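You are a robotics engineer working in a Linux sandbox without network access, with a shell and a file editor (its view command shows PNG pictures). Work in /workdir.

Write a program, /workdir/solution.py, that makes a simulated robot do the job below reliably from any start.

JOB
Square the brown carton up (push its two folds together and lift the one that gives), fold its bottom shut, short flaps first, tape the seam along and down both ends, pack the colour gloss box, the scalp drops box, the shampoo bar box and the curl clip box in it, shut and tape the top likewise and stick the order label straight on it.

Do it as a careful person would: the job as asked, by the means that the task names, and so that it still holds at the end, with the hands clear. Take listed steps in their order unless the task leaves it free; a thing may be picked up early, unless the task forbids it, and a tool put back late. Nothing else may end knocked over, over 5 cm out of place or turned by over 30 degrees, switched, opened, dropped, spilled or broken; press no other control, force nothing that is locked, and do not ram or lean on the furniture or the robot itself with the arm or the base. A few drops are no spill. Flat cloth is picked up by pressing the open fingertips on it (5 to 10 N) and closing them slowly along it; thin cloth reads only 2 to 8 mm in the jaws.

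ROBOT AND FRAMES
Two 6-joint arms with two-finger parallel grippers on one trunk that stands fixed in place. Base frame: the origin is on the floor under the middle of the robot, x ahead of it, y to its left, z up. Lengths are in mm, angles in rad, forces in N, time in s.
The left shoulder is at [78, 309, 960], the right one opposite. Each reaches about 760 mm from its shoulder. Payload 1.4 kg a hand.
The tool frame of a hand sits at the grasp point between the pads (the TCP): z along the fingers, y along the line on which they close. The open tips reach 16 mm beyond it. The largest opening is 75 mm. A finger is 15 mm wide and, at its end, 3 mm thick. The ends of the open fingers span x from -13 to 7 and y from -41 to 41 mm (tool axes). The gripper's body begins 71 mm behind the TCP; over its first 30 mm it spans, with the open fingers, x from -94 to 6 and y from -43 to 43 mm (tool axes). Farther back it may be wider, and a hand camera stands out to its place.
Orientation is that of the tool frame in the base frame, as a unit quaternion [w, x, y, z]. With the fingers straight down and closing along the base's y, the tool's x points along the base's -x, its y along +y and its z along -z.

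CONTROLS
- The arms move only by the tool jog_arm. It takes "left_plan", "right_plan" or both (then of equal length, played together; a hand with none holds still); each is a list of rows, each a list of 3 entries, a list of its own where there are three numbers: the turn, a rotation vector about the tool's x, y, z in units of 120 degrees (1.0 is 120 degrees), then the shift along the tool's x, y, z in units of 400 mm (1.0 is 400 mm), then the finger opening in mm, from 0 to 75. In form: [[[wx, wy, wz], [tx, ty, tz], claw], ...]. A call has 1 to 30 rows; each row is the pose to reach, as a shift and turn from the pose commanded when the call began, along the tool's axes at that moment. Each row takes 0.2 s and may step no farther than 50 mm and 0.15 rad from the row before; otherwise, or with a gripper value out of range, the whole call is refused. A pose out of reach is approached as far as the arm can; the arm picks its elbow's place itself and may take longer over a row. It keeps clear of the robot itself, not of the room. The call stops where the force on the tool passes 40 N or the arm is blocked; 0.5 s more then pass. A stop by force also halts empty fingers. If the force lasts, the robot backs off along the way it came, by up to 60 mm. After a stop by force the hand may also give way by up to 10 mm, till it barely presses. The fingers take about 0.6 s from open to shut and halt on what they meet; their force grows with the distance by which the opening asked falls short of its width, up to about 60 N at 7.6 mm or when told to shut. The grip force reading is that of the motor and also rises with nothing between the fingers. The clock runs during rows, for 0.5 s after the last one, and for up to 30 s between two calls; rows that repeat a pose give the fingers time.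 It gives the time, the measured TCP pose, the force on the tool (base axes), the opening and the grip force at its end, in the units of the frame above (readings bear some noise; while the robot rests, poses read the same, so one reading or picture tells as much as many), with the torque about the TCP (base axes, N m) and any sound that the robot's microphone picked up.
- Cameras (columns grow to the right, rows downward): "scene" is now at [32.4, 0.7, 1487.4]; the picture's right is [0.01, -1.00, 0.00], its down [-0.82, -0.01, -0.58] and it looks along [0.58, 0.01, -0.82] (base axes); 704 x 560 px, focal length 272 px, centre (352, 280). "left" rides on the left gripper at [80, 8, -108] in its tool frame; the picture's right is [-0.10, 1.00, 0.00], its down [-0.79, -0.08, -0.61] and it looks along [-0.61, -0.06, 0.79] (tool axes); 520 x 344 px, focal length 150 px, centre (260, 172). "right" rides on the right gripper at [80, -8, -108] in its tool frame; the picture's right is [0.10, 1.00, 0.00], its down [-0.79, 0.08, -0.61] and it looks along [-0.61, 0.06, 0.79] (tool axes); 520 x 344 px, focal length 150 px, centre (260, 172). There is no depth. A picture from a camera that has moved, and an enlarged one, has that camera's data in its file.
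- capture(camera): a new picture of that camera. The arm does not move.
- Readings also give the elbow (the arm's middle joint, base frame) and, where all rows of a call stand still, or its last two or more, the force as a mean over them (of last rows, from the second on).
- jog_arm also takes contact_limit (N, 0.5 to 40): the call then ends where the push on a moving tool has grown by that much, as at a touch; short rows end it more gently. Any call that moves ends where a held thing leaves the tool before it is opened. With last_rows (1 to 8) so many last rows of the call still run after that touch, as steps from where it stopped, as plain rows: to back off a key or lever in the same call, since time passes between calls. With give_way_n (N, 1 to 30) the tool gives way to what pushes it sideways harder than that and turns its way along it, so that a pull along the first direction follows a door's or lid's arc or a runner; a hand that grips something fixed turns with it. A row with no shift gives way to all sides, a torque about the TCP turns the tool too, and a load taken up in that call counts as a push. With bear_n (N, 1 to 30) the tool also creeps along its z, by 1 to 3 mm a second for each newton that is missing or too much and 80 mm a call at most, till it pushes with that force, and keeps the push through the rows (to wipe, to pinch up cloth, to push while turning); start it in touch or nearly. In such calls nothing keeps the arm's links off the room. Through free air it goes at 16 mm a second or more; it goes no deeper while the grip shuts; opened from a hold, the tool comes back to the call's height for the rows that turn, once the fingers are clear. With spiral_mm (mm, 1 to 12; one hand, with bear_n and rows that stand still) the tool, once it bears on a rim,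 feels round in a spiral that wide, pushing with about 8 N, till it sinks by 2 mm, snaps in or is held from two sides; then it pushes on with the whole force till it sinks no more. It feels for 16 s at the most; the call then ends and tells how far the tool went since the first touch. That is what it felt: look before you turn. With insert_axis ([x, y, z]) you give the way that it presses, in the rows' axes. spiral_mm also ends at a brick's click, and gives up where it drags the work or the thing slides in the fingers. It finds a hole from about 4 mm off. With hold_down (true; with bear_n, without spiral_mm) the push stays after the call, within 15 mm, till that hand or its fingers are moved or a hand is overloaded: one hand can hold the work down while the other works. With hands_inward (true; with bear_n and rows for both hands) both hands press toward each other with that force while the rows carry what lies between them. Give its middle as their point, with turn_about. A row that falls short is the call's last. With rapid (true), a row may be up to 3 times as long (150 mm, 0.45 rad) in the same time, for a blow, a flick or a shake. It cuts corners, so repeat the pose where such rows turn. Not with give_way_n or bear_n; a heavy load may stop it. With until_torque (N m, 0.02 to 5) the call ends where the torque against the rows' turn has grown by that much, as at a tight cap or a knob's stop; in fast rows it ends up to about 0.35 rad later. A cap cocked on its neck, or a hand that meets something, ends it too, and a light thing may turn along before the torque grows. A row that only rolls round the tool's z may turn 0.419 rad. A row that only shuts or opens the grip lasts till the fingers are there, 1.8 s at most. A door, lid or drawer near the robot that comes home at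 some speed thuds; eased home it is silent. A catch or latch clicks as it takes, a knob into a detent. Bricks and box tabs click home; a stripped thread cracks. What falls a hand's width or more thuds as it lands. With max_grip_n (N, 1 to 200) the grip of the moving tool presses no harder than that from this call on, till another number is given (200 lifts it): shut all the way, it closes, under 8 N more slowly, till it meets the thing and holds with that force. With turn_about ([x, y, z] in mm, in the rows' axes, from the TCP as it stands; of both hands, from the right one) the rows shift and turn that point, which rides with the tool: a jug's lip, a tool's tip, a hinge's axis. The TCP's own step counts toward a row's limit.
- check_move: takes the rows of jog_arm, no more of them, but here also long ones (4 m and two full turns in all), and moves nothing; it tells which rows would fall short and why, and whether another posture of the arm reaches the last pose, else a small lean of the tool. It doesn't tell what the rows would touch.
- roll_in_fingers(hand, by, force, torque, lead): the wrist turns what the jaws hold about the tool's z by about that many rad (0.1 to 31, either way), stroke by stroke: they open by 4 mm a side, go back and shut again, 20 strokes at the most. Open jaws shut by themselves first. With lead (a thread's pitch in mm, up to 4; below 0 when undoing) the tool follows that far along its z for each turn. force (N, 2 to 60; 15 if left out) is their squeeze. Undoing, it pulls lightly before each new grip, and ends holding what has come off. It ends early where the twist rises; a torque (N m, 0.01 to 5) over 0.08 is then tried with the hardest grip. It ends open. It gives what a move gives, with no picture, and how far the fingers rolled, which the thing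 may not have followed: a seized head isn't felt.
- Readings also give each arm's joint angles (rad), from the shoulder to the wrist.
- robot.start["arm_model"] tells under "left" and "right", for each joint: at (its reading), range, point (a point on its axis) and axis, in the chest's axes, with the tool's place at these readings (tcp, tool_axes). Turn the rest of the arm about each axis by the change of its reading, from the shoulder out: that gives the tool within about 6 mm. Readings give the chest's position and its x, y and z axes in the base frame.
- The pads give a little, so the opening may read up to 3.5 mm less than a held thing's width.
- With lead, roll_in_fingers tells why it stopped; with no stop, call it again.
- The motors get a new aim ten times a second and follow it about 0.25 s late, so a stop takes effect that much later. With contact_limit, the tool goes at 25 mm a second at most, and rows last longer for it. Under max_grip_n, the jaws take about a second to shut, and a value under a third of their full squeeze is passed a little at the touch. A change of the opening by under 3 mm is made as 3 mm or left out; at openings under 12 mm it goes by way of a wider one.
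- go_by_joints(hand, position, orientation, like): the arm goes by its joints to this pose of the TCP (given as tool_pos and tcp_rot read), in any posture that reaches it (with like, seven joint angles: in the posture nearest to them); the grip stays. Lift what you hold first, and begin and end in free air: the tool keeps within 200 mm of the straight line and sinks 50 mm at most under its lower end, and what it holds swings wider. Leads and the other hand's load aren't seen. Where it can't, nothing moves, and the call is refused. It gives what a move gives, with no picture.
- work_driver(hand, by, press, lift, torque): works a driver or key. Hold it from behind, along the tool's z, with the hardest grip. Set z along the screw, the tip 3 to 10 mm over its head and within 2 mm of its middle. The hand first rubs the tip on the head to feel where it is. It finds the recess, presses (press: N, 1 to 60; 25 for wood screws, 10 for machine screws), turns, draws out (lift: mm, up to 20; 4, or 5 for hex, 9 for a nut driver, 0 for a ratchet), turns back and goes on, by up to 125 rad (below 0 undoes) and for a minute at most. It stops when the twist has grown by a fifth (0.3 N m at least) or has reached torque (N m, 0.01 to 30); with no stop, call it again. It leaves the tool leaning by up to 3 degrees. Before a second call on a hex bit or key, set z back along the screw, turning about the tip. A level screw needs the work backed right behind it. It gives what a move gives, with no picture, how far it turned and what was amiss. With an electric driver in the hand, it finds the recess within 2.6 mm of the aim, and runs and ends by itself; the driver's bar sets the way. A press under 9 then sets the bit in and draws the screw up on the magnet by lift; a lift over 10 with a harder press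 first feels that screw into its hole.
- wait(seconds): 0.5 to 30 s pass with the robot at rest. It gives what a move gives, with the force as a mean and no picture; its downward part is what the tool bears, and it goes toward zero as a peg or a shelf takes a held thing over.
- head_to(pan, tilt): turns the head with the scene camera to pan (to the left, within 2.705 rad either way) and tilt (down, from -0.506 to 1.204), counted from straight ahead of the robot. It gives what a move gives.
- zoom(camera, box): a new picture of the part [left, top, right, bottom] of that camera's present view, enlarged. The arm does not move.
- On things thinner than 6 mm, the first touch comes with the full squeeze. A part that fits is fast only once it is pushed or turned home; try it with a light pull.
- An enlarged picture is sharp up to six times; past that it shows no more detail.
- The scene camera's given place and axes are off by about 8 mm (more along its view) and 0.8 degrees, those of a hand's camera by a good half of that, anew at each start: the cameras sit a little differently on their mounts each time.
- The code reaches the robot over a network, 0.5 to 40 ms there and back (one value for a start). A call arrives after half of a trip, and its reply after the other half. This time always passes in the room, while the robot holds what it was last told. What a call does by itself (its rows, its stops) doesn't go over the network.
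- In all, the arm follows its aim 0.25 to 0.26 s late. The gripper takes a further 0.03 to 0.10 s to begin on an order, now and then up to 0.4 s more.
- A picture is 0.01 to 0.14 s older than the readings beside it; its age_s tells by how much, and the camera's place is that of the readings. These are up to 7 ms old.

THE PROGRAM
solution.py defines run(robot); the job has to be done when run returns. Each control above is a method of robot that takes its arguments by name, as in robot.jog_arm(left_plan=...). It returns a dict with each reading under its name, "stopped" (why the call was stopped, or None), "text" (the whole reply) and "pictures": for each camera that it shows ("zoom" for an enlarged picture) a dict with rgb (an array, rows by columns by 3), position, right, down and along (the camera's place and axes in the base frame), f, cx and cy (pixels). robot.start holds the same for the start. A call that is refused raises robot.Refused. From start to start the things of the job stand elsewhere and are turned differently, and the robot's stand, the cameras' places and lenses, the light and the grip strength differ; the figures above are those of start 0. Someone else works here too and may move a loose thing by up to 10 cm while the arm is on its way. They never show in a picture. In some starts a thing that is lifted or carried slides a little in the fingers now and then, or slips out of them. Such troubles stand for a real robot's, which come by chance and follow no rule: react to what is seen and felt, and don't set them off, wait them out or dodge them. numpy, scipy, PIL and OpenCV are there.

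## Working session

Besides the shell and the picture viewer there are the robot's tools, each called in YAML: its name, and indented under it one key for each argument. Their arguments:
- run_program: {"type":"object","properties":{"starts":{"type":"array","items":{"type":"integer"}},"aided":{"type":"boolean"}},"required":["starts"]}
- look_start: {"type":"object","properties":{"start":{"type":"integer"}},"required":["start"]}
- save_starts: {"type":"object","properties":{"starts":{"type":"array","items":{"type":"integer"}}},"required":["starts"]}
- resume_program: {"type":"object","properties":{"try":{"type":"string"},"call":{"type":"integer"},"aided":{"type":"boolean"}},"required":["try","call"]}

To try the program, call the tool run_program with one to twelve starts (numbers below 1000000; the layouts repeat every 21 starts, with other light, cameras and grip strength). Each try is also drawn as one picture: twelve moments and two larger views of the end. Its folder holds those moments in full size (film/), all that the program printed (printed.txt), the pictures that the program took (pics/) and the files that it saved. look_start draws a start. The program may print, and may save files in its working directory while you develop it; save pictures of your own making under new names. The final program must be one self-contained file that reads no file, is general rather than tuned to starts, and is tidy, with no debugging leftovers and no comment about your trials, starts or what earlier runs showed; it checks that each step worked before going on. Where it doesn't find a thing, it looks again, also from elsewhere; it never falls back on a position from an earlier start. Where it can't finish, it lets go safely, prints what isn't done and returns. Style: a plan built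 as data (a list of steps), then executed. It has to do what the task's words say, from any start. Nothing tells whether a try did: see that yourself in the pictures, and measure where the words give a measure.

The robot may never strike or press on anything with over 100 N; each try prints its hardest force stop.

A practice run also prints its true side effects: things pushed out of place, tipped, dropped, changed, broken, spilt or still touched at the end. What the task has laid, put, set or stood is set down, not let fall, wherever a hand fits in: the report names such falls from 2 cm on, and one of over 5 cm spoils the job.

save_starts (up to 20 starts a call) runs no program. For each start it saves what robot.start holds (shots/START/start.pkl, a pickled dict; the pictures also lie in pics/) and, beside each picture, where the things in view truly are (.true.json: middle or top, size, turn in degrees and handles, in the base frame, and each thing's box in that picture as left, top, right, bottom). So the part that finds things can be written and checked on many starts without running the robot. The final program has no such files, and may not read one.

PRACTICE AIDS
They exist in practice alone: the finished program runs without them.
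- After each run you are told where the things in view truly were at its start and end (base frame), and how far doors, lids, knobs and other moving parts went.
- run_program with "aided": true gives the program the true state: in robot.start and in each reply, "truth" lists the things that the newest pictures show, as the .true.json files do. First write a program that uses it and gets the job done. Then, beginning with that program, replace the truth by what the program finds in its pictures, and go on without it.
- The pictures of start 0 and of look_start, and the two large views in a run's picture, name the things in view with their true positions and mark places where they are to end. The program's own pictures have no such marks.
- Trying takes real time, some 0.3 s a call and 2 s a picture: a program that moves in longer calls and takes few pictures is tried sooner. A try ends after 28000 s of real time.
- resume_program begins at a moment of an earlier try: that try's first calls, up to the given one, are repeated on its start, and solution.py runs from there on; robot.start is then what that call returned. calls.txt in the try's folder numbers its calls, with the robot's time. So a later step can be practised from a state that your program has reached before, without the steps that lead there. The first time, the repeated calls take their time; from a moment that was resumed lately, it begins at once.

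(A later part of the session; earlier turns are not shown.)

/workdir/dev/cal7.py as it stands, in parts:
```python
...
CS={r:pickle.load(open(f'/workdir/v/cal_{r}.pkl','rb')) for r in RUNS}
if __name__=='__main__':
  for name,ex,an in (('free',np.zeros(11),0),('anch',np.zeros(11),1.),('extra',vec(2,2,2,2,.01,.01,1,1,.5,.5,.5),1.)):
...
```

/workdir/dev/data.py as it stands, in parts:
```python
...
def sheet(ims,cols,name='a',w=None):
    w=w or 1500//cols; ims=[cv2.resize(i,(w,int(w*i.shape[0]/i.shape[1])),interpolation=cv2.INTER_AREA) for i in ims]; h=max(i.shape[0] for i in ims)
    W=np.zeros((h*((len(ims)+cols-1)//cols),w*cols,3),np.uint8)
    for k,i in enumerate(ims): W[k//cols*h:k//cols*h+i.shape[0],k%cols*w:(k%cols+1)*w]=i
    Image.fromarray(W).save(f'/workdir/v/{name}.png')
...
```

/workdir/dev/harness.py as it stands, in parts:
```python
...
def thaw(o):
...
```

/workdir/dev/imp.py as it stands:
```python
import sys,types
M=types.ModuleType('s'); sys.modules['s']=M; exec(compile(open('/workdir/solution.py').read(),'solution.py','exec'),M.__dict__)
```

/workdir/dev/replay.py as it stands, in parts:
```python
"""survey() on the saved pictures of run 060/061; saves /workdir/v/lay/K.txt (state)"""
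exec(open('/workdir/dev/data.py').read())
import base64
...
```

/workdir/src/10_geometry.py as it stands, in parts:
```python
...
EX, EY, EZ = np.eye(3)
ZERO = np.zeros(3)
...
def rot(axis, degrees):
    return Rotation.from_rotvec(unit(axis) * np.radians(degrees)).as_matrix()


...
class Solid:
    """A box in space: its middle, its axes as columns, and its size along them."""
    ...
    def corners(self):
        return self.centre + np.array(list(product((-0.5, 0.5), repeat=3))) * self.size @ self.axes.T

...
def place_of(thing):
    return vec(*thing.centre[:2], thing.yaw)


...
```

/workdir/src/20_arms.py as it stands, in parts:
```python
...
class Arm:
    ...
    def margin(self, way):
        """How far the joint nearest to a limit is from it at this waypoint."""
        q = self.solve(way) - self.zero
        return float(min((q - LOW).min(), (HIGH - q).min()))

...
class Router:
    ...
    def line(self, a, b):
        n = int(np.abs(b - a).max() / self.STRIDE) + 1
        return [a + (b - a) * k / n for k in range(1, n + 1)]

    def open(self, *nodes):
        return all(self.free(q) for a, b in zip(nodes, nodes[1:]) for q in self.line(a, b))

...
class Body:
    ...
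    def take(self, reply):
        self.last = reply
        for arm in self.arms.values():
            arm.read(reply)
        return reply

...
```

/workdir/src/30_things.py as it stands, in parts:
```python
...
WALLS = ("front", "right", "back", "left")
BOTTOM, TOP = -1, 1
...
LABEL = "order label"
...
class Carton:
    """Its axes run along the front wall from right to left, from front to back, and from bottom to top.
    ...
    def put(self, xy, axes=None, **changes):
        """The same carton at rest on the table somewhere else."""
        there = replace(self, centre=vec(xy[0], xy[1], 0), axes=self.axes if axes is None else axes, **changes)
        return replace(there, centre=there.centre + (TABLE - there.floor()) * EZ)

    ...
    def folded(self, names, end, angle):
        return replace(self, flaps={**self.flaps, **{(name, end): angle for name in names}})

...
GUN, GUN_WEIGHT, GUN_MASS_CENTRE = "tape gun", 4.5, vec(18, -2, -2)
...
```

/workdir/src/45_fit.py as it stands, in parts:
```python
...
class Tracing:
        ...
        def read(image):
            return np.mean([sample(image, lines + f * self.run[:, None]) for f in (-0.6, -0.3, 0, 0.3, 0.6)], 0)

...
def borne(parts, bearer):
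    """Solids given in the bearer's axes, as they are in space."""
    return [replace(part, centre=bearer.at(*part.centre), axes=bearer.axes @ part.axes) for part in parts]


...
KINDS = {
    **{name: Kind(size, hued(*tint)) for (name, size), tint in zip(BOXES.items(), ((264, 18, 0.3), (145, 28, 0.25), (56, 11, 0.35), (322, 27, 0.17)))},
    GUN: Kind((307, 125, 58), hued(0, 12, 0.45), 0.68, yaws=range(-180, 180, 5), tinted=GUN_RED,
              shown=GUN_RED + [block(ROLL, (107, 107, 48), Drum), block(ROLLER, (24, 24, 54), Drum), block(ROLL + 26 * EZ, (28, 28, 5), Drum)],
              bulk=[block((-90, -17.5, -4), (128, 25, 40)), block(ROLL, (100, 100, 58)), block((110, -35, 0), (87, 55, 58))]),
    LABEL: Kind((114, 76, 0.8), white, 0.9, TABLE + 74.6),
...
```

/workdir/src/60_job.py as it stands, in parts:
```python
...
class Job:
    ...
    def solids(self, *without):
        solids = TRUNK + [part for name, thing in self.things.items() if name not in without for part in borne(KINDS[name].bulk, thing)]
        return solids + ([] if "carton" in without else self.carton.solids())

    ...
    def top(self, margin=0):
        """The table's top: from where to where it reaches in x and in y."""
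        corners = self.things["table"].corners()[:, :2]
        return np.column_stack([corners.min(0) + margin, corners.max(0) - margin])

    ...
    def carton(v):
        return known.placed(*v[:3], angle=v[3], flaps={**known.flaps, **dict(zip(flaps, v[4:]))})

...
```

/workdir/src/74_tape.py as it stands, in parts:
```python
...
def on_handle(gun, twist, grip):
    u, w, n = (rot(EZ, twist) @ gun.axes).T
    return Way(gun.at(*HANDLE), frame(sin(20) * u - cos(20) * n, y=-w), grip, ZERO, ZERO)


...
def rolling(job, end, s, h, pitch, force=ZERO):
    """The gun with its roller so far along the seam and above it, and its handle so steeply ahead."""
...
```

run_program:
  starts: [14,15,16,17,18,19]
  aided: true

```text
start 14: the program ran to its end; ended at 198 s after 100 calls; force stops 0; side effects: none; picture: runs/062_start14/film.png
truly, at the start (base frame, mm): brown carton middle [527.0, -153.0, 742.0], turned -84.0 degrees; colour gloss box middle [578.0, 162.0, 758.0], turned -60.0 degrees; brown carton inside top [485.0, -158.0, 818.0], turned -84.0 degrees; scalp drops box middle [428.0, 216.0, 758.0], turned -29.0 degrees; shampoo bar box middle [444.0, 47.0, 755.0], turned -62.0 degrees; curl clip box middle [621.0, 45.0, 752.0], turned -40.0 degrees; order label middle [718.0, 123.0, 815.0], turned -94.0 degrees; brown carton front bottom flap middle [441.0, -162.0, 742.0], turned to 0.0 degrees (shut 90.0, open 0.0); brown carton left bottom flap middle [441.0, -127.0, 748.0], turned to 0.0 degrees (shut 90.0, open 0.0); brown carton back bottom flap middle [457.0, -311.0, 751.0], turned to 0.0 degrees (shut 90.0, open 0.0); brown carton left wall middle [523.0, -118.0, 748.0], turned to 2.0 degrees (shut 90.0, open 0.0);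 brown carton back wall middle [542.0, -302.0, 751.0], turned to 178.0 degrees (shut 90.0, open 0.0); brown carton left top flap middle [605.0, -110.0, 748.0], turned to 0.0 degrees (shut 90.0, open 0.0); brown carton front top flap middle [613.0, -144.0, 742.0], turned to 0.0 degrees (shut 90.0, open 0.0); brown carton back top flap middle [628.0, -293.0, 751.0], turned to 0.0 degrees (shut 90.0, open 0.0); label feeder middle [744.0, 121.0, 777.0], turned -94.0 degrees
truly, at the end (base frame, mm): brown carton middle [527.0, -153.0, 742.0], turned -84.0 degrees; colour gloss box middle [578.0, 162.0, 758.0], turned -60.0 degrees; brown carton inside top [485.0, -158.0, 818.0], turned -84.0 degrees; scalp drops box middle [428.0, 216.0, 758.0], turned -29.0 degrees; shampoo bar box middle [444.0, 47.0, 755.0], turned -62.0 degrees; curl clip box middle [621.0, 45.0, 752.0], turned -40.0 degrees; order label middle [718.0, 123.0, 815.0], turned -94.0 degrees; brown carton right bottom flap middle [464.0, -346.0, 744.0], turned to -0.0 degrees (shut 90.0, open 0.0); brown carton back bottom flap middle [457.0, -311.0, 751.0], turned to 0.0 degrees (shut 90.0, open 0.0)
truly, parts that move: brown carton front bottom flap turns from 90 (shut) to 0 (open) degrees: 0 at the start, 0 to 0 on the way, 0 at the end; brown carton left bottom flap turns from 90 (shut) to 0 (open) degrees: 0 at the start, 0 to 0 on the way, 0 at the end; brown carton back bottom flap turns from 90 (shut) to 0 (open) degrees: 0 at the start, 0 to 0 on the way, 0 at the end; brown carton left wall turns from 90 (shut) to 0 (open) degrees: 2 at the start, 2 to 2 on the way, 2 at the end; brown carton back wall turns from 90 (shut) to 0 (open) degrees: 178 at the start, 178 to 178 on the way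, 178 at the end; brown carton left top flap turns from 90 (shut) to 0 (open) degrees: 0 at the start, 0 to 0 on the way, 0 at the end; brown carton front top flap turns from 90 (shut) to 0 (open) degrees: 0 at the start, 0 to 0 on the way, 0 at the end; brown carton back top flap turns from 90 (shut) to 0 (open) degrees: 0 at the start, 0 to 0 on the way, 0 at the end

start 15: the program ran to its end; ended at 197 s after 100 calls; force stops 0; side effects: none; picture: runs/062_start15/film.png
truly, at the start (base frame, mm): colour gloss box middle [411.0, 255.0, 758.0], turned 97.0 degrees; brown carton inside top [458.0, -169.0, 818.0], turned -114.0 degrees; scalp drops box middle [482.0, 127.0, 758.0], turned 47.0 degrees; shampoo bar box middle [388.0, 4.0, 755.0], turned -159.0 degrees; curl clip box middle [517.0, 7.0, 752.0], turned -109.0 degrees; order label middle [659.0, 53.0, 815.0], turned -68.0 degrees; brown carton back bottom flap middle [356.0, -287.0, 751.0], turned to 0.0 degrees (shut 90.0, open 0.0); brown carton front bottom flap middle [418.0, -151.0, 742.0], turned to 0.0 degrees (shut 90.0, open 0.0); brown carton left bottom flap middle [436.0, -120.0, 748.0], turned to 0.0 degrees (shut 90.0, open 0.0); brown carton back wall middle [434.0, -323.0, 751.0], turned to 178.0 degrees (shut 90.0, open 0.0); brown carton left wall middle [511.0, -154.0, 748.0], turned to 2.0 degrees (shut 90.0, open 0.0); brown carton back top flap middle [513.0, -359.0, 751.0], turned to 0.0 degrees (shut 90.0, open 0.0); brown carton left top flap middle [586.0, -189.0, 748.0], turned to 0.0 degrees (shut 90.0, open 0.0)
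truly, at the end (base frame, mm): brown carton middle [497.0, -186.0, 742.0], turned -114.0 degrees; colour gloss box middle [411.0, 255.0, 758.0], turned 97.0 degrees; brown carton inside top [458.0, -169.0, 818.0], turned -114.0 degrees; scalp drops box middle [482.0, 127.0, 758.0], turned 47.0 degrees; shampoo bar box middle [388.0, 4.0, 755.0], turned -159.0 degrees; curl clip box middle [517.0, 7.0, 752.0], turned -109.0 degrees; order label middle [659.0, 53.0, 815.0], turned -68.0 degrees; brown carton right bottom flap middle [345.0, -321.0, 744.0], turned to -0.0 degrees (shut 90.0, open 0.0); brown carton right wall middle [420.0, -355.0, 744.0], turned to 2.0 degrees (shut 90.0, open 0.0); brown carton back bottom flap middle [356.0, -287.0, 751.0], turned to 0.0 degrees (shut 90.0, open 0.0); brown carton back wall middle [434.0, -323.0, 751.0], turned to 178.0 degrees (shut 90.0, open 0.0)
truly, parts that move: brown carton back bottom flap turns from 90 (shut) to 0 (open) degrees: 0 at the start, 0 to 0 on the way, 0 at the end; brown carton front bottom flap turns from 90 (shut) to 0 (open) degrees: 0 at the start, 0 to 0 on the way, 0 at the end; brown carton left bottom flap turns from 90 (shut) to 0 (open) degrees: 0 at the start, 0 to 0 on the way, 0 at the end; brown carton back wall turns from 90 (shut) to 0 (open) degrees: 178 at the start, 178 to 178 on the way, 178 at the end; brown carton left wall turns from 90 (shut) to 0 (open) degrees: 2 at the start, 2 to 2 on the way, 2 at the end; brown carton back top flap turns from 90 (shut) to 0 (open) degrees: 0 at the start, 0 to 0 on the way, 0 at the end; brown carton left top flap turns from 90 (shut) to 0 (open) degrees: 0 at the start, 0 to 0 on the way, 0 at the end; brown carton front top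 flap turns from 90 (shut) to 0 (open) degrees: 0 at the start, 0 to 0 on the way, 0 at the end

start 16: the program ran to its end; ended at 199 s after 100 calls; force stops 0; side effects: none; picture: runs/062_start16/film.png
truly, at the start (base frame, mm): brown carton middle [429.0, -200.0, 742.0], turned -63.0 degrees; colour gloss box middle [436.0, 150.0, 758.0], turned -101.0 degrees; brown carton inside top [391.0, -219.0, 818.0], turned -63.0 degrees; scalp drops box middle [397.0, 64.0, 758.0], turned -117.0 degrees; shampoo bar box middle [360.0, -27.0, 755.0], turned -98.0 degrees; curl clip box middle [498.0, 15.0, 752.0], turned 91.0 degrees; order label middle [678.0, 37.0, 815.0], turned -95.0 degrees; brown carton left bottom flap middle [339.0, -206.0, 748.0], turned to 0.0 degrees (shut 90.0, open 0.0); brown carton front bottom flap middle [352.0, -239.0, 742.0], turned to 0.0 degrees (shut 90.0, open 0.0); brown carton left wall middle [413.0, -168.0, 748.0], turned to 2.0 degrees (shut 90.0, open 0.0); brown carton left top flap middle [486.0, -130.0, 748.0], turned to 0.0 degrees (shut 90.0, open 0.0); brown carton back bottom flap middle [421.0, -372.0, 751.0], turned to 0.0 degrees (shut 90.0, open 0.0); brown carton front top flap middle [505.0, -160.0, 742.0], turned to 0.0 degrees (shut 90.0, open 0.0); brown carton back wall middle [498.0, -333.0, 751.0], turned to 178.0 degrees (shut 90.0, open 0.0); brown carton back top flap middle [574.0, -293.0, 751.0], turned to 0.0 degrees (shut 90.0, open 0.0)
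truly, at the end (base frame, mm): brown carton middle [429.0, -200.0, 742.0], turned -63.0 degrees; colour gloss box middle [436.0, 150.0, 758.0], turned -101.0 degrees; brown carton inside top [391.0, -219.0, 818.0], turned -63.0 degrees; scalp drops box middle [397.0, 64.0, 758.0], turned -117.0 degrees; shampoo bar box middle [360.0, -27.0, 755.0], turned -98.0 degrees; curl clip box middle [498.0, 15.0, 752.0], turned 91.0 degrees; order label middle [678.0, 37.0, 815.0], turned -95.0 degrees; brown carton back bottom flap middle [421.0, -372.0, 751.0], turned to 0.0 degrees (shut 90.0, open 0.0); brown carton front bottom flap middle [352.0, -239.0, 742.0], turned to 0.0 degrees (shut 90.0, open 0.0)
truly, parts that move: brown carton left bottom flap turns from 90 (shut) to 0 (open) degrees: 0 at the start, 0 to 0 on the way, 0 at the end; brown carton front bottom flap turns from 90 (shut) to 0 (open) degrees: 0 at the start, 0 to 0 on the way, 0 at the end; brown carton left wall turns from 90 (shut) to 0 (open) degrees: 2 at the start, 2 to 2 on the way, 2 at the end; brown carton left top flap turns from 90 (shut) to 0 (open) degrees: 0 at the start, 0 to 0 on the way, 0 at the end; brown carton back bottom flap turns from 90 (shut) to 0 (open) degrees: 0 at the start, 0 to 0 on the way, 0 at the end; brown carton front top flap turns from 90 (shut) to 0 (open) degrees: 0 at the start, 0 to 0 on the way, 0 at the end; brown carton back wall turns from 90 (shut) to 0 (open) degrees: 178 at the start, 178 to 178 on the way, 178 at the end; brown carton back top flap turns from 90 (shut) to 0 (open) degrees: 0 at the start, 0 to 0 on the way, 0 at the end

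start 17: the program ran to its end; ended at 201 s after 100 calls; force stops 0; side effects: none; picture: runs/062_start17/film.png
truly, at the start (base frame, mm): colour gloss box middle [387.0, 365.0, 758.0], turned -97.0 degrees; brown carton inside top [385.0, -69.0, 818.0], turned -91.0 degrees; scalp drops box middle [458.0, 228.0, 758.0], turned -49.0 degrees; shampoo bar box middle [341.0, 110.0, 755.0], turned -88.0 degrees; curl clip box middle [484.0, 119.0, 752.0], turned -100.0 degrees; order label middle [624.0, 176.0, 815.0], turned -99.0 degrees; brown carton left bottom flap middle [345.0, -33.0, 748.0], turned to 0.0 degrees (shut 90.0, open 0.0); brown carton front bottom flap middle [340.0, -68.0, 742.0], turned to 0.0 degrees (shut 90.0, open 0.0); brown carton left wall middle [427.0, -34.0, 748.0], turned to 2.0 degrees (shut 90.0, open 0.0); brown carton back bottom flap middle [338.0, -218.0, 751.0], turned to 0.0 degrees (shut 90.0, open 0.0); brown carton back wall middle [424.0, -219.0, 751.0], turned to 178.0 degrees (shut 90.0, open 0.0); brown carton left top flap middle [510.0, -36.0, 748.0], turned to 0.0 degrees (shut 90.0, open 0.0); brown carton back top flap middle [510.0, -221.0, 751.0], turned to 0.0 degrees (shut 90.0, open 0.0); label feeder middle [649.0, 172.0, 777.0], turned -99.0 degrees
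truly, at the end (base frame, mm): brown carton middle [427.0, -69.0, 742.0], turned -91.0 degrees; colour gloss box middle [387.0, 365.0, 758.0], turned -97.0 degrees; brown carton inside top [385.0, -69.0, 818.0], turned -91.0 degrees; scalp drops box middle [458.0, 228.0, 758.0], turned -49.0 degrees; shampoo bar box middle [341.0, 110.0, 755.0], turned -88.0 degrees; curl clip box middle [484.0, 119.0, 752.0], turned -100.0 degrees; order label middle [624.0, 176.0, 815.0], turned -99.0 degrees; red tape gun middle [456.0, -428.0, 769.0], turned 8.0 degrees; brown carton right bottom flap middle [341.0, -253.0, 744.0], turned to -0.0 degrees (shut 90.0, open 0.0)
truly, parts that move: brown carton left bottom flap turns from 90 (shut) to 0 (open) degrees: 0 at the start, 0 to 0 on the way, 0 at the end; brown carton front bottom flap turns from 90 (shut) to 0 (open) degrees: 0 at the start, 0 to 0 on the way, 0 at the end; brown carton left wall turns from 90 (shut) to 0 (open) degrees: 2 at the start, 2 to 2 on the way, 2 at the end; brown carton back bottom flap turns from 90 (shut) to 0 (open) degrees: 0 at the start, 0 to 0 on the way, 0 at the end; brown carton back wall turns from 90 (shut) to 0 (open) degrees: 178 at the start, 178 to 178 on the way, 178 at the end; brown carton left top flap turns from 90 (shut) to 0 (open) degrees: 0 at the start, 0 to 0 on the way, 0 at the end; brown carton back top flap turns from 90 (shut) to 0 (open) degrees: 0 at the start, 0 to 0 on the way, 0 at the end; brown carton front top flap turns from 90 (shut) to 0 (open) degrees: 0 at the start, 0 to 0 on the way, 0 at the end

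start 18: the program ran to its end; ended at 198 s after 100 calls; force stops 0; side effects: none; picture: runs/062_start18/film.png
truly, at the start (base frame, mm): brown carton middle [459.0, -154.0, 742.0], turned -88.0 degrees; colour gloss box middle [697.0, 190.0, 758.0], turned -93.0 degrees; brown carton inside top [417.0, -155.0, 818.0], turned -88.0 degrees; scalp drops box middle [531.0, 243.0, 758.0], turned -144.0 degrees; shampoo bar box middle [568.0, 28.0, 755.0], turned -152.0 degrees; curl clip box middle [489.0, 149.0, 752.0], turned 90.0 degrees; order label middle [710.0, 61.0, 815.0], turned -98.0 degrees; brown carton left bottom flap middle [375.0, -122.0, 748.0], turned to 0.0 degrees (shut 90.0, open 0.0); brown carton front bottom flap middle [372.0, -157.0, 742.0], turned to 0.0 degrees (shut 90.0, open 0.0); brown carton back bottom flap middle [379.0, -307.0, 751.0], turned to 0.0 degrees (shut 90.0, open 0.0); brown carton left wall middle [457.0, -119.0, 748.0], turned to 2.0 degrees (shut 90.0, open 0.0); brown carton back wall middle [465.0, -303.0, 751.0], turned to 178.0 degrees (shut 90.0, open 0.0); brown carton left top flap middle [540.0, -115.0, 748.0], turned to 0.0 degrees (shut 90.0, open 0.0); brown carton front top flap middle [545.0, -150.0, 742.0], turned to 0.0 degrees (shut 90.0, open 0.0); brown carton back top flap middle [551.0, -300.0, 751.0], turned to 0.0 degrees (shut 90.0, open 0.0)
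truly, at the end (base frame, mm): brown carton middle [459.0, -154.0, 742.0], turned -88.0 degrees; colour gloss box middle [697.0, 190.0, 758.0], turned -93.0 degrees; brown carton inside top [417.0, -155.0, 818.0], turned -88.0 degrees; scalp drops box middle [531.0, 243.0, 758.0], turned -144.0 degrees; shampoo bar box middle [568.0, 28.0, 755.0], turned -152.0 degrees; curl clip box middle [489.0, 149.0, 752.0], turned 90.0 degrees; order label middle [710.0, 61.0, 815.0], turned -98.0 degrees; brown carton right bottom flap middle [384.0, -342.0, 744.0], turned to -0.0 degrees (shut 90.0, open 0.0); brown carton back bottom flap middle [379.0, -307.0, 751.0], turned to 0.0 degrees (shut 90.0, open 0.0)
truly, parts that move: brown carton left bottom flap turns from 90 (shut) to 0 (open) degrees: 0 at the start, 0 to 0 on the way, 0 at the end; brown carton front bottom flap turns from 90 (shut) to 0 (open) degrees: 0 at the start, 0 to 0 on the way, 0 at the end; brown carton back bottom flap turns from 90 (shut) to 0 (open) degrees: 0 at the start, 0 to 0 on the way, 0 at the end; brown carton left wall turns from 90 (shut) to 0 (open) degrees: 2 at the start, 2 to 2 on the way, 2 at the end; brown carton back wall turns from 90 (shut) to 0 (open) degrees: 178 at the start, 178 to 178 on the way, 178 at the end; brown carton left top flap turns from 90 (shut) to 0 (open) degrees: 0 at the start, 0 to 0 on the way, 0 at the end; brown carton front top flap turns from 90 (shut) to 0 (open) degrees: 0 at the start, 0 to 0 on the way, 0 at the end; brown carton back top flap turns from 90 (shut) to 0 (open) degrees: 0 at the start, 0 to 0 on the way, 0 at the end

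start 19: the program ran to its end; ended at 199 s after 100 calls; force stops 0; side effects: none; picture: runs/062_start19/film.png
truly, at the start (base frame, mm): brown carton middle [446.0, -228.0, 742.0], turned -106.0 degrees; colour gloss box middle [444.0, 162.0, 758.0], turned 114.0 degrees; brown carton inside top [406.0, -217.0, 818.0], turned -106.0 degrees; scalp drops box middle [347.0, 36.0, 758.0], turned -90.0 degrees; shampoo bar box middle [356.0, -38.0, 755.0], turned -99.0 degrees; curl clip box middle [504.0, -33.0, 752.0], turned -116.0 degrees; order label middle [614.0, 75.0, 815.0], turned -78.0 degrees; brown carton left bottom flap middle [376.0, -172.0, 748.0], turned to 0.0 degrees (shut 90.0, open 0.0); brown carton front bottom flap middle [363.0, -205.0, 742.0], turned to 0.0 degrees (shut 90.0, open 0.0); brown carton left wall middle [456.0, -195.0, 748.0], turned to 2.0 degrees (shut 90.0, open 0.0); brown carton back bottom flap middle [323.0, -350.0, 751.0], turned to 0.0 degrees (shut 90.0, open 0.0); brown carton back wall middle [406.0, -373.0, 751.0], turned to 178.0 degrees (shut 90.0, open 0.0); brown carton left top flap middle [535.0, -217.0, 748.0], turned to 0.0 degrees (shut 90.0, open 0.0); brown carton front top flap middle [529.0, -252.0, 742.0], turned to 0.0 degrees (shut 90.0, open 0.0); brown carton back top flap middle [489.0, -396.0, 751.0], turned to 0.0 degrees (shut 90.0, open 0.0); carton leaflet middle [733.0, -270.0, 873.0], turned -105.0 degrees
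truly, at the end (base frame, mm): brown carton middle [446.0, -228.0, 742.0], turned -106.0 degrees; colour gloss box middle [444.0, 162.0, 758.0], turned 114.0 degrees; brown carton inside top [406.0, -217.0, 818.0], turned -106.0 degrees; scalp drops box middle [347.0, 36.0, 758.0], turned -90.0 degrees; shampoo bar box middle [356.0, -38.0, 755.0], turned -99.0 degrees; curl clip box middle [504.0, -33.0, 752.0], turned -116.0 degrees; order label middle [614.0, 75.0, 815.0], turned -78.0 degrees; brown carton back bottom flap middle [323.0, -350.0, 751.0], turned to 0.0 degrees (shut 90.0, open 0.0); brown carton back wall middle [406.0, -373.0, 751.0], turned to 178.0 degrees (shut 90.0, open 0.0); brown carton back top flap middle [489.0, -396.0, 751.0], turned to 0.0 degrees (shut 90.0, open 0.0); red tape gun middle [511.0, -619.0, 769.0], turned -3.0 degrees
truly, parts that move: brown carton left bottom flap turns from 90 (shut) to 0 (open) degrees: 0 at the start, 0 to 0 on the way, 0 at the end; brown carton front bottom flap turns from 90 (shut) to 0 (open) degrees: 0 at the start, 0 to 0 on the way, 0 at the end; brown carton left wall turns from 90 (shut) to 0 (open) degrees: 2 at the start, 2 to 2 on the way, 2 at the end; brown carton back bottom flap turns from 90 (shut) to 0 (open) degrees: 0 at the start, 0 to 0 on the way, 0 at the end; brown carton back wall turns from 90 (shut) to 0 (open) degrees: 178 at the start, 178 to 178 on the way, 178 at the end; brown carton left top flap turns from 90 (shut) to 0 (open) degrees: 0 at the start, 0 to 0 on the way, 0 at the end; brown carton front top flap turns from 90 (shut) to 0 (open) degrees: 0 at the start, 0 to 0 on the way, 0 at the end; brown carton back top flap turns from 90 (shut) to 0 (open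) degrees: 0 at the start, 0 to 0 on the way, 0 at the end
```

```bash
cd /workdir && for k in 14 15 16 17 18 19; do d=runs/062_start$k; echo "-- $k: $(grep confirm $d/out.txt | awk '{print $NF}' | xargs) $(grep -E 'rises|Failed|==' $d/out.txt | xargs)"; cp $d/state_survey.txt v/lay/$k.txt; done
cat > dev/lay.py <<'E'
exec(open('/workdir/dev/data.py').read())
import base64
def lay(k):
    job=thaw(pickle.loads(base64.b64decode(open(f'/workdir/v/lay/{k}.txt').read().split()[1]))[2]); return job
def hull(s): return cv2.convexHull(s.corners()[:,:2].astype(np.float32))[:,0]
def plan_view(job,extra=(),title='',k=0.5):
    W,H=int(1400*k),int(800*k); im=np.full((H,W,3),255,np.uint8)
    def px(xy): return np.column_stack([(600-xy[:,1])*k,(950-xy[:,0])*k]).astype(np.int32)
    col={'colour gloss box':(130,60,200),'scalp drops box':(0,150,60),'shampoo bar box':(220,200,0),'curl clip box':(240,100,180),GUN:(220,0,0),'table':(150,110,70)}
    for n,t in job.things.items():
        for s in borne(KINDS[n].bulk,t): cv2.polylines(im,[px(hull(s))],True,col.get(n,(0,0,0)),1,cv2.LINE_AA)
    for s in job.carton.solids(): cv2.polylines(im,[px(hull(s))],True,(200,130,40),1,cv2.LINE_AA)
    for s in extra: cv2.polylines(im,[px(hull(s))],True,(0,120,255),1,cv2.LINE_AA)
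    for x in (300,400,500,600): cv2.line(im,(0,int((950-x)*k)),(8,int((950-x)*k)),(0,0,0))
    cv2.line(im,(int(600*k),H-20),(int(600*k),H),(0,0,0)); cv2.putText(im,title,(10,25),0,0.8,(0,0,0),2)
    return im
if __name__=='__main__':
    sheet([plan_view(lay(k),title=str(k)) for k in range(21)],4,w=500)
    for k in range(21):
        j=lay(k); (n,f),(r,l)=j.top(); print(k,'edge',round(n),'left',round(l),'carton',place_of(j.carton).round(),'gun',place_of(j.things[GUN]).round(),'label',place_of(j.things[LABEL]).round(),'leaf',place_of(j.things['leaflet']).round())
E
OMP_NUM_THREADS=1 python3 dev/lay.py
```

```text
-- 14: 0.78 1.05 1.26 0.87 1.21 1.15 1.09 1.25 0.75 rises [-2.2 -1.8 -0. 0.1 -2.7] == survey done #98 t=161.0 cpu=49.2 == report done #100 t=161.0 cpu=0.1
-- 15: 0.75 1.08 1.35 0.88 1.11 1.16 1.04 1.28 0.79 rises [-3. -4.3 -3.8 -2.5 -3.6] == survey done #98 t=160.3 cpu=45.2 == report done #100 t=160.3 cpu=0.1
-- 16: 0.57 0.87 1.19 0.89 1.08 1.13 1.13 1.29 0.77 rises [-6. -3.3 -3.3 -1.9 -4.5] == survey done #98 t=160.5 cpu=48.5 == report done #100 t=160.5 cpu=0.1
-- 17: 0.76 1.07 1.38 0.86 1.08 1.13 1.14 1.23 0.78 rises [-2.5 -1.7 -4.3 -2.4 -4. ] == survey done #98 t=163.0 cpu=44.9 == report done #100 t=163.0 cpu=0.1
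-- 18: 0.71 1.23 1.38 0.86 1.02 1.18 1.13 1.21 0.82 rises [-3.7 -6.4 -2.8 -4. -2. ] == survey done #98 t=160.8 cpu=48.6 == report done #100 t=160.8 cpu=0.1
-- 19: 0.59 1.01 1.27 0.91 1.15 1.2 1.13 1.27 0.89 rises [-5.1 -4.6 -2.4 -3.5 -6. ] == survey done #98 t=161.6 cpu=48.7 == report done #100 t=161.6 cpu=0.1
0 edge 389 left 337 carton [ 491. -277.   95.] gun [ 585. -540.    4.] label [735.  89.  12.] leaf [ 886. -365.    7.]
1 edge 254 left 490 carton [ 405. -142.  114.] gun [ 494. -399.   17.] label [637. 177.   6.] leaf [ 827. -133.   -0.]
2 edge 239 left 435 carton [ 411. -159.   72.] gun [ 456. -485.   -1.] label [608. 120.   4.] leaf [ 782. -222.   -9.]
3 edge 337 left 384 carton [ 469. -257.   77.] gun [ 563. -553.   20.] label [668. 136.  -8.] leaf [ 871. -255.   -3.]
4 edge 231 left 382 carton [ 401. -243.   95.] gun [ 486. -576.    5.] label [578. 135.   9.] leaf [ 685. -250.   -5.]
5 edge 338 left 332 carton [ 530. -271.   90.] gun [ 556. -588.   10.] label [678.  30.   0.] leaf [ 859. -289.    0.]
6 edge 340 left 328 carton [ 478. -317.   85.] gun [ 583. -608.   17.] label [701.  75. -33.] leaf [ 902. -259.   -6.]
7 edge 245 left 430 carton [ 389. -150.  108.] gun [ 463. -520.   12.] label [622. 127. -20.] leaf [ 750. -245.    2.]
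8 edge 345 left 386 carton [ 492. -145.   87.] gun [ 695. -554.   -7.] label [709. 130. -11.] leaf [ 837. -180.   -1.]
9 edge 333 left 382 carton [ 527. -219.   90.] gun [ 550. -537.    9.] label [676.  80.  -1.] leaf [ 853. -240.    0.]
10 edge 278 left 330 carton [ 442. -366.   80.] gun [ 580. -625.    7.] label [599. -16.   5.] leaf [ 858. -266.    4.]
11 edge 238 left 331 carton [ 430. -270.   90.] gun [ 454. -587.   10.] label [580.  31.   0.] leaf [ 761. -289.    0.]
12 edge 243 left 385 carton [ 438. -219.   90.] gun [ 463. -541.   10.] label [586.  82.   0.] leaf [ 768. -238.   -0.]
13 edge 228 left 286 carton [ 405. -309.   98.] gun [ 443. -642.   -8.] label [591.  40.  -3.] leaf [ 764. -377.   -8.]
14 edge 342 left 382 carton [ 524. -225.   96.] gun [ 577. -558.   -7.] label [706. 126.  -4.] leaf [ 833. -207.    9.]
15 edge 296 left 382 carton [ 464. -253.   65.] gun [ 538. -562.    1.] label [656.  56.  21.] leaf [ 837. -293.    0.]
16 edge 268 left 343 carton [ 450. -264.  117.] gun [ 523. -589.    9.] label [664.  37.  -5.] leaf [ 807. -323.    1.]
17 edge 241 left 481 carton [ 420. -146.   89.] gun [ 451. -429.    7.] label [617. 175.  -9.] leaf [ 776. -176.    5.]
18 edge 346 left 381 carton [ 459. -228.   92.] gun [ 578. -482.   13.] label [703.  63.  -8.] leaf [ 884. -290.   -6.]
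19 edge 239 left 325 carton [ 420. -306.   74.] gun [ 504. -627.   -4.] label [610.  69.  11.] leaf [ 729. -276.  -15.]
20 edge 339 left 434 carton [ 487. -176.   93.] gun [ 576. -479.   -2.] label [693. 104.   6.] leaf [ 862. -225.   -1.]
```

View /workdir/v/a.png

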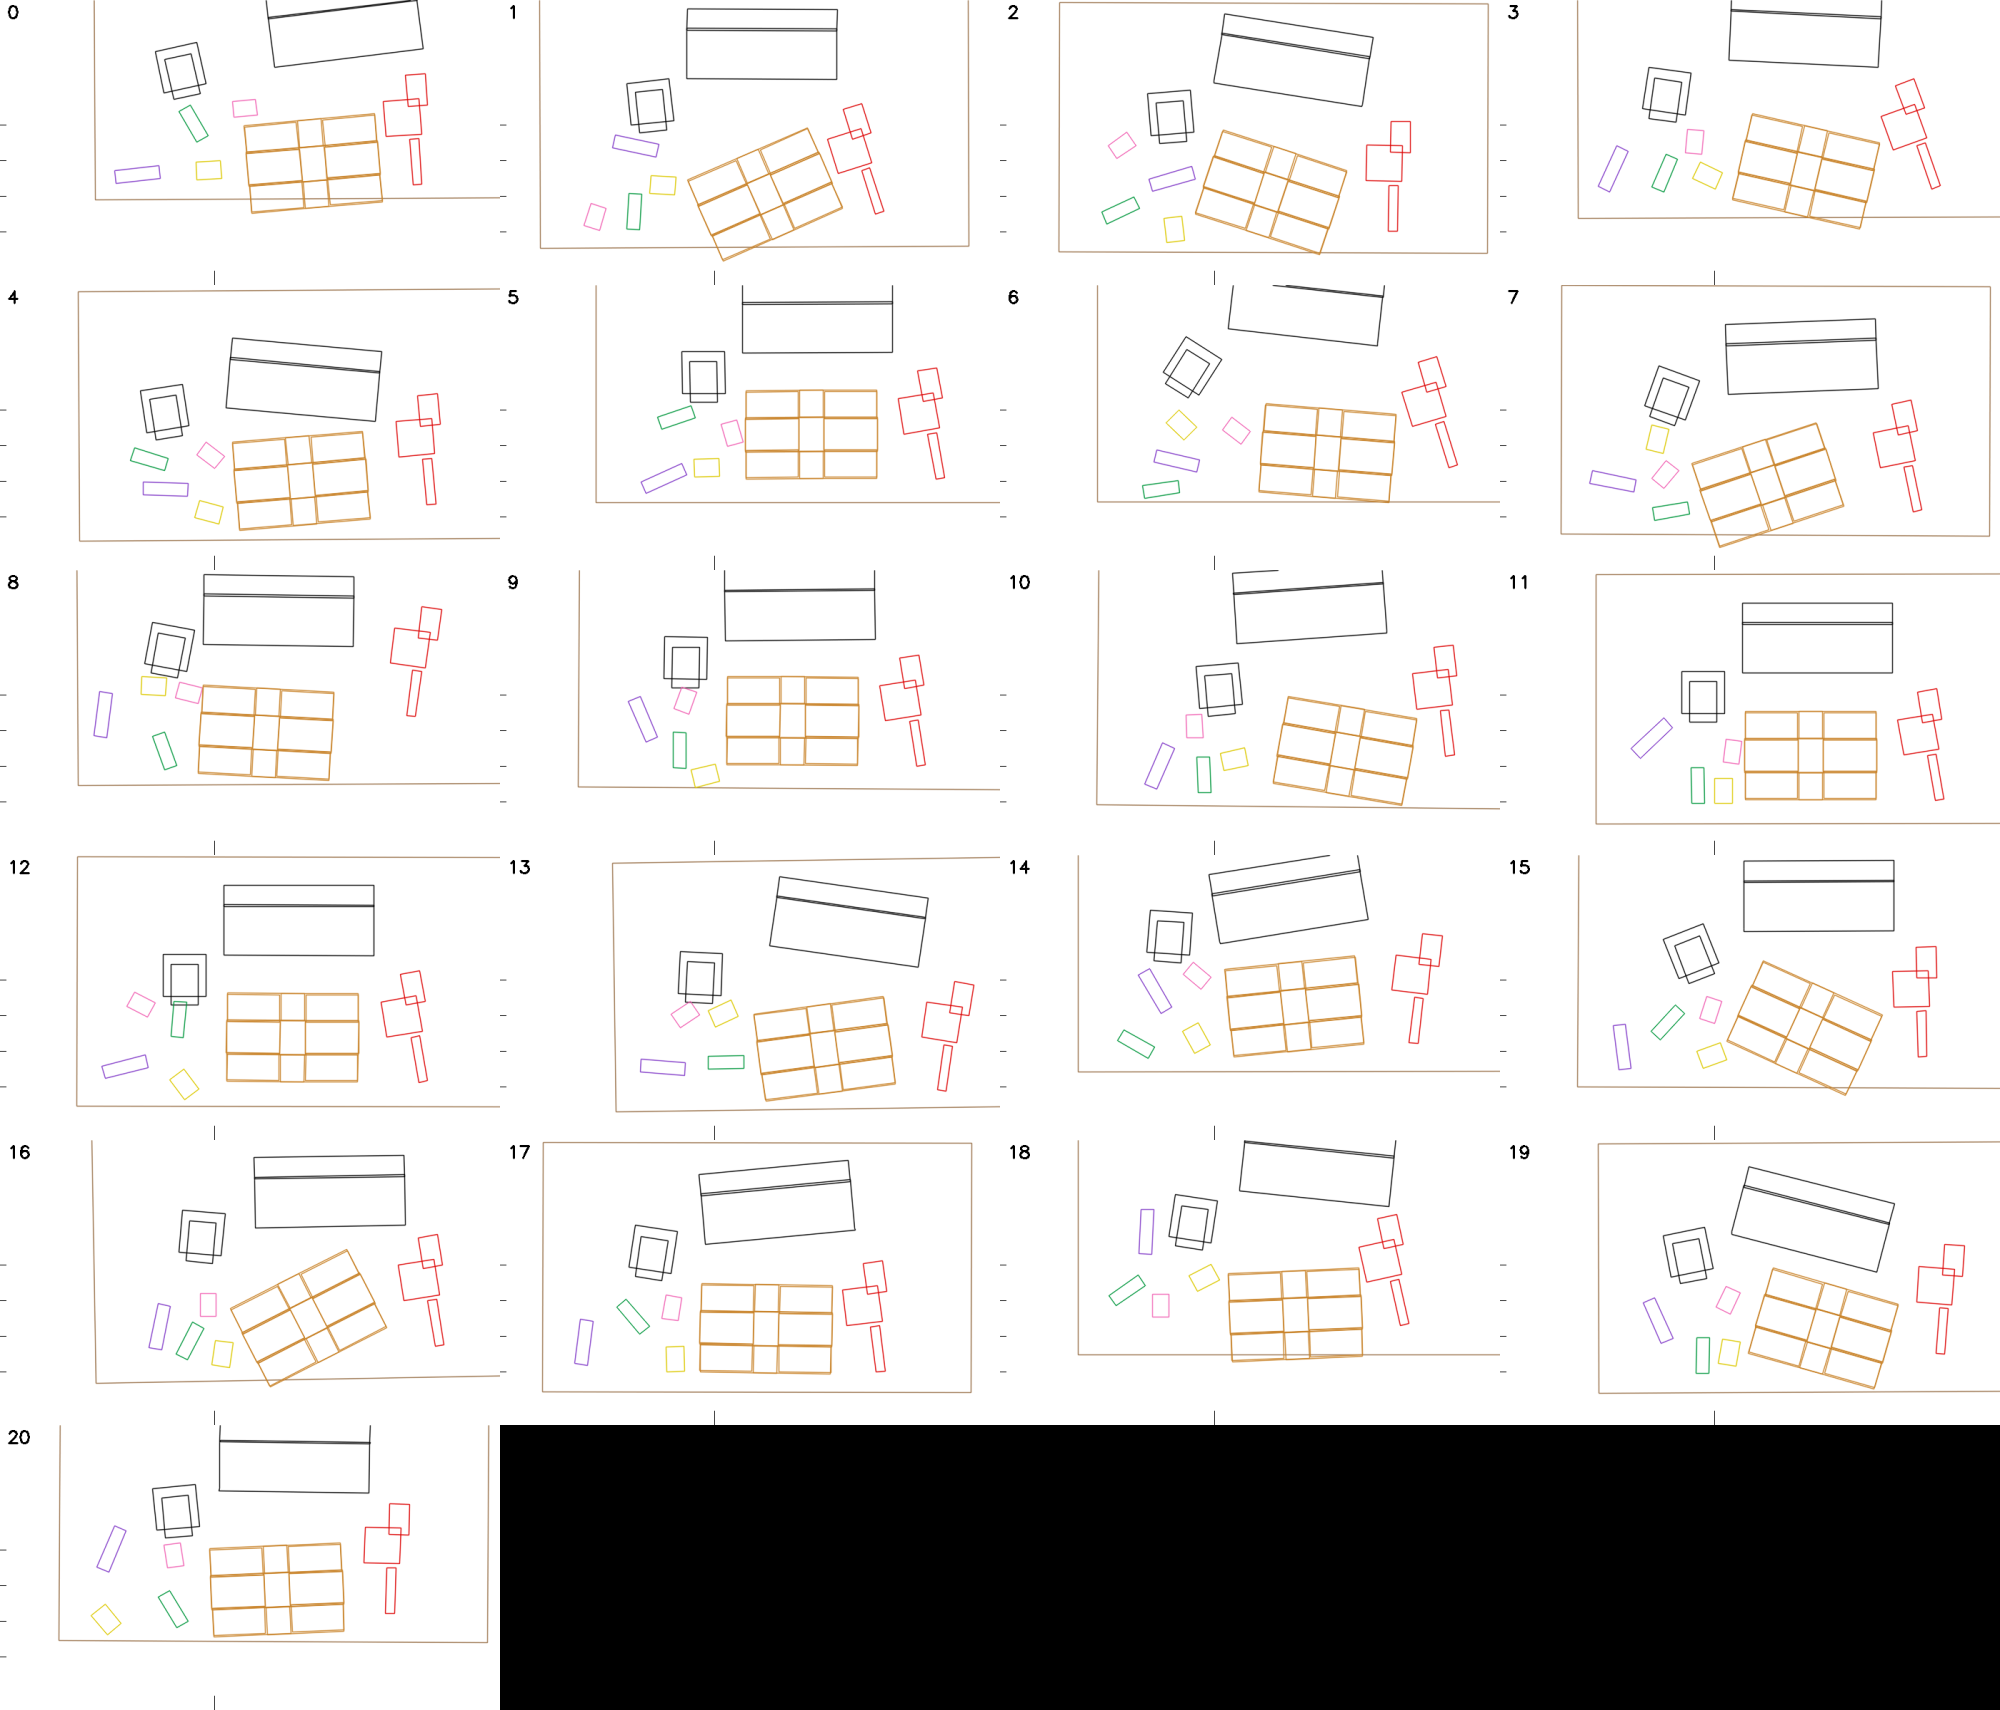

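```bash
cd /workdir && cat dev/x15.py dev/x16.py dev/x17.py | head -60; grep -n "STEPS" dev/x1[0-3].py | cut -c1-600
cat > /tmp/m1.py <<'E'
__name__='x'; exec(open('/workdir/dev/lay.py').read())
M.log=lambda *a:None
job=lay(12)
for a in job.body.arms.values(): a.zero=np.zeros(6); a.shift=ZERO
gun=job.things[GUN]; take=on_handle(gun,0,0)
job.held=Solid(take.R.T@(gun.centre-take.p),take.R.T@gun.axes,gun.size)
half=113.5
def carton(x,y,psi,up):
    c=Carton(ZERO,rot(EZ,psi)@(np.eye(3) if up else rot(EX,180))).folded(WALLS,BOTTOM,90)
    if up: c=c.folded(WALLS,TOP,90)
    return c.put((x,y))
ST=[(-half-45,-58,125),(-half-12,-58,125),(-half-12,-8,125),(-half-9,8,110),(-half+4,12,100),(-60,12,85),(-30,12,80),(50,12,65)]
for up in (0,1):
  for psi in (90,105,120,135):
    print('up',up,'psi',psi,' y=',list(range(-250,51,50)))
    for x in (360,400,440,480):
        row=[]
        for y in range(-250,51,50):
            job.carton=carton(x,y,psi,up); m=[job.body.right.margin(rolling(job,0,*s)) for s in ST]
            row.append(f"{min(m):5.2f}/{int(np.argmin(m))}")
        print(x,*row)
E
OMP_NUM_THREADS=1 python3 /tmp/m1.py
```

```text
def test(job, end=BOTTOM):
    body = job.body; see(job,'start',420); carton=job.carton
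    names = dict(zip(SIDE, sorted(('front','back'), key=lambda name: -carton.wall(name).centre[1])))
    among = {a: job.solids("carton") + carton.folded(names.values(), end, a).solids() for a in (0, 45, 90)}
    R = job.aim_both(lambda h, axes: [(pressing(carton, names[h], end, a, axes, 0 if a else -22), solids) for a, solids in among.items()], downward(60))
    def both(a, push):
        return {h: pressing(carton, names[h], end, a, R[h], push*25/min(max(a,1),25) if push>0 else push) for h in names}
    def say(tag):
        peek(job,carton.centre,420); T={t['name']:t for t in body.robot.truth}
        log(tag, body.last['t'], [(k[13:18],t['now']) for k,t in sorted(T.items()) if 'bottom flap' in k])
    job.travel(exact=1, **both(0,-22))
    body.move(**both(0,-9), exact=2)
    body.move(**both(13,4), step=5, hold=2); say('4N')
    body.wait(10); say('4N+10s')
    for k in range(3):
        body.move(**{h:[both(14,f)[h] for f in (7,7,2,2)*3] for h in names}); say('pulse 2-7')
    body.move(**both(15,8), step=5, hold=2); say('8N')
    body.wait(10); say('8N+10s')
    body.move(**both(16,12), step=5, hold=2); say('12N')
    body.wait(10); say('12N+10s')
    body.move(**both(14,0), step=5, hold=2); say('0N')
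STEPS=[('up',None),('test',test)]
def park(job):
    job.travel(left=Way(vec(320, 330, 1000), DOWN, OPEN), right=Way(vec(300, -480, 1000), rot(EZ, -30) @ DOWN, OPEN)); see(job,'start',420)
STEPS=[('tip2',None),('park',park)]+[(n.split()[0],pack,n) for n in BOXES]
def near(job):
    job.travel(left=Way(vec(320, 330, 1000), DOWN, OPEN))
    see_box(job,'shampoo bar box'); see_box(job,'curl clip box')
    old=job.carton
    shove(job, vec(440,-90), 100-azimuth(seam_way(job.carton)))
    job.travel(left=Way(vec(320, 330, 1000), DOWN, OPEN), right=Way(vec(300, -480, 1000), rot(EZ, -30) @ DOWN, OPEN)); see(job,'start',420)
    T=job.carton.axes@old.axes.T
    for n in list(BOXES)[:2]:
        b=job.things[n]; job.things[n]=Solid(job.carton.centre+T@(b.centre-old.centre),T@b.axes,b.size)
    see_box(job,'shampoo bar box'); see_box(job,'curl clip box')
STEPS=[('scalp',None),('near',near)]+[(n.split()[0],pack,n) for n in list(BOXES)[2:]]
dev/x10.py:15:STEPS=[('long',None),('gun',gun),('hold',hold_shut,BOTTOM,14),('tape',tape,BOTTOM,85),('put',put_gun),('spin',spin,vec(450,-150),100),
dev/x11.py:24:STEPS=[('hold2',None),('test',test)]
dev/x12.py:10:STEPS=[('tape',None),('test',test)]
dev/x13.py:24:STEPS=[('tape',None),('test',test)]
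up 0 psi 90  y= [-250, -200, -150, -100, -50, 0, 50]
360  0.36/0  0.42/0  0.43/7  0.39/7  0.31/1  0.11/7 -0.49/7
400  0.44/0  0.51/0  0.51/7  0.45/7  0.40/1  0.06/7 -0.48/7
440  0.51/0  0.59/0  0.58/7  0.52/7  0.47/7 -0.11/7 -0.53/7
480  0.57/0  0.65/0  0.64/7  0.58/7  0.52/7 -0.22/7 -0.63/7
up 0 psi 105  y= [-250, -200, -150, -100, -50, 0, 50]
360  0.31/0  0.36/0  0.44/0  0.54/0  0.52/7  0.48/7  0.46/7
400  0.36/0  0.42/0  0.50/0  0.59/0  0.60/7  0.55/7  0.52/7
440  0.40/0  0.47/0  0.55/0  0.64/0  0.67/7  0.62/7  0.41/7
480  0.44/0  0.51/0  0.59/0  0.68/0  0.74/7  0.69/7  0.13/7
up 0 psi 120  y= [-250, -200, -150, -100, -50, 0, 50]
360  0.27/0  0.30/0  0.36/0  0.44/0  0.54/0  0.65/0  0.66/7
400  0.29/0  0.33/0  0.39/0  0.47/0  0.57/0  0.67/0  0.74/7
440  0.22/0  0.36/0  0.42/0  0.50/0  0.59/0  0.69/0  0.79/0
480 -0.26/0  0.39/0  0.45/0  0.53/0  0.61/0  0.70/0  0.80/0
up 0 psi 135  y= [-250, -200, -150, -100, -50, 0, 50]
360 -0.42/0  0.26/0  0.29/0  0.35/0  0.43/0  0.51/0  0.61/0
400 -0.65/0 -0.24/0  0.31/0  0.37/0  0.44/0  0.52/0  0.61/0
440 -0.90/0 -0.51/0 -0.19/0  0.37/0  0.45/0  0.53/0  0.61/0
480 -1.16/0 -0.81/0 -0.52/0 -0.29/0 -0.12/0  0.20/0  0.32/0
up 1 psi 90  y= [-250, -200, -150, -100, -50, 0, 50]
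360  0.36/0  0.42/0  0.33/1  0.19/1  0.09/1  0.04/1 -0.11/7
400  0.44/0  0.51/0  0.42/1  0.30/1  0.21/1  0.17/1 -0.12/7
440  0.51/0  0.59/0  0.54/1  0.43/1  0.35/1  0.31/1 -0.18/7
480  0.57/0  0.65/0  0.64/7  0.57/1  0.50/1  0.47/1 -0.29/7
up 1 psi 105  y= [-250, -200, -150, -100, -50, 0, 50]
360  0.31/0  0.36/0  0.44/0  0.53/1  0.42/1  0.36/1  0.34/1
400  0.36/0  0.42/0  0.50/0  0.59/0  0.57/1  0.52/1  0.50/1
440  0.40/0  0.47/0  0.55/0  0.64/0  0.67/7  0.62/7  0.58/7
480  0.44/0  0.51/0  0.59/0  0.68/0  0.74/7  0.69/7  0.64/7
up 1 psi 120  y= [-250, -200, -150, -100, -50, 0, 50]
360  0.27/0  0.30/0  0.36/0  0.44/0  0.54/0  0.65/0  0.66/7
400  0.29/0  0.33/0  0.39/0  0.47/0  0.57/0  0.67/0  0.74/7
440  0.31/0  0.36/0  0.42/0  0.50/0  0.59/0  0.69/0  0.79/0
480 -0.07/0  0.39/0  0.45/0  0.53/0  0.61/0  0.70/0  0.80/0
up 1 psi 135  y= [-250, -200, -150, -100, -50, 0, 50]
360 -0.22/0  0.26/0  0.29/0  0.35/0  0.43/0  0.51/0  0.61/0
400 -0.45/0  0.15/0  0.31/0  0.37/0  0.44/0  0.52/0  0.61/0
440 -0.71/0 -0.32/0  0.25/0  0.38/0  0.45/0  0.53/0  0.61/0
480 -0.98/0 -0.63/0 -0.34/0 -0.11/0  0.36/0  0.52/0  0.58/0
```

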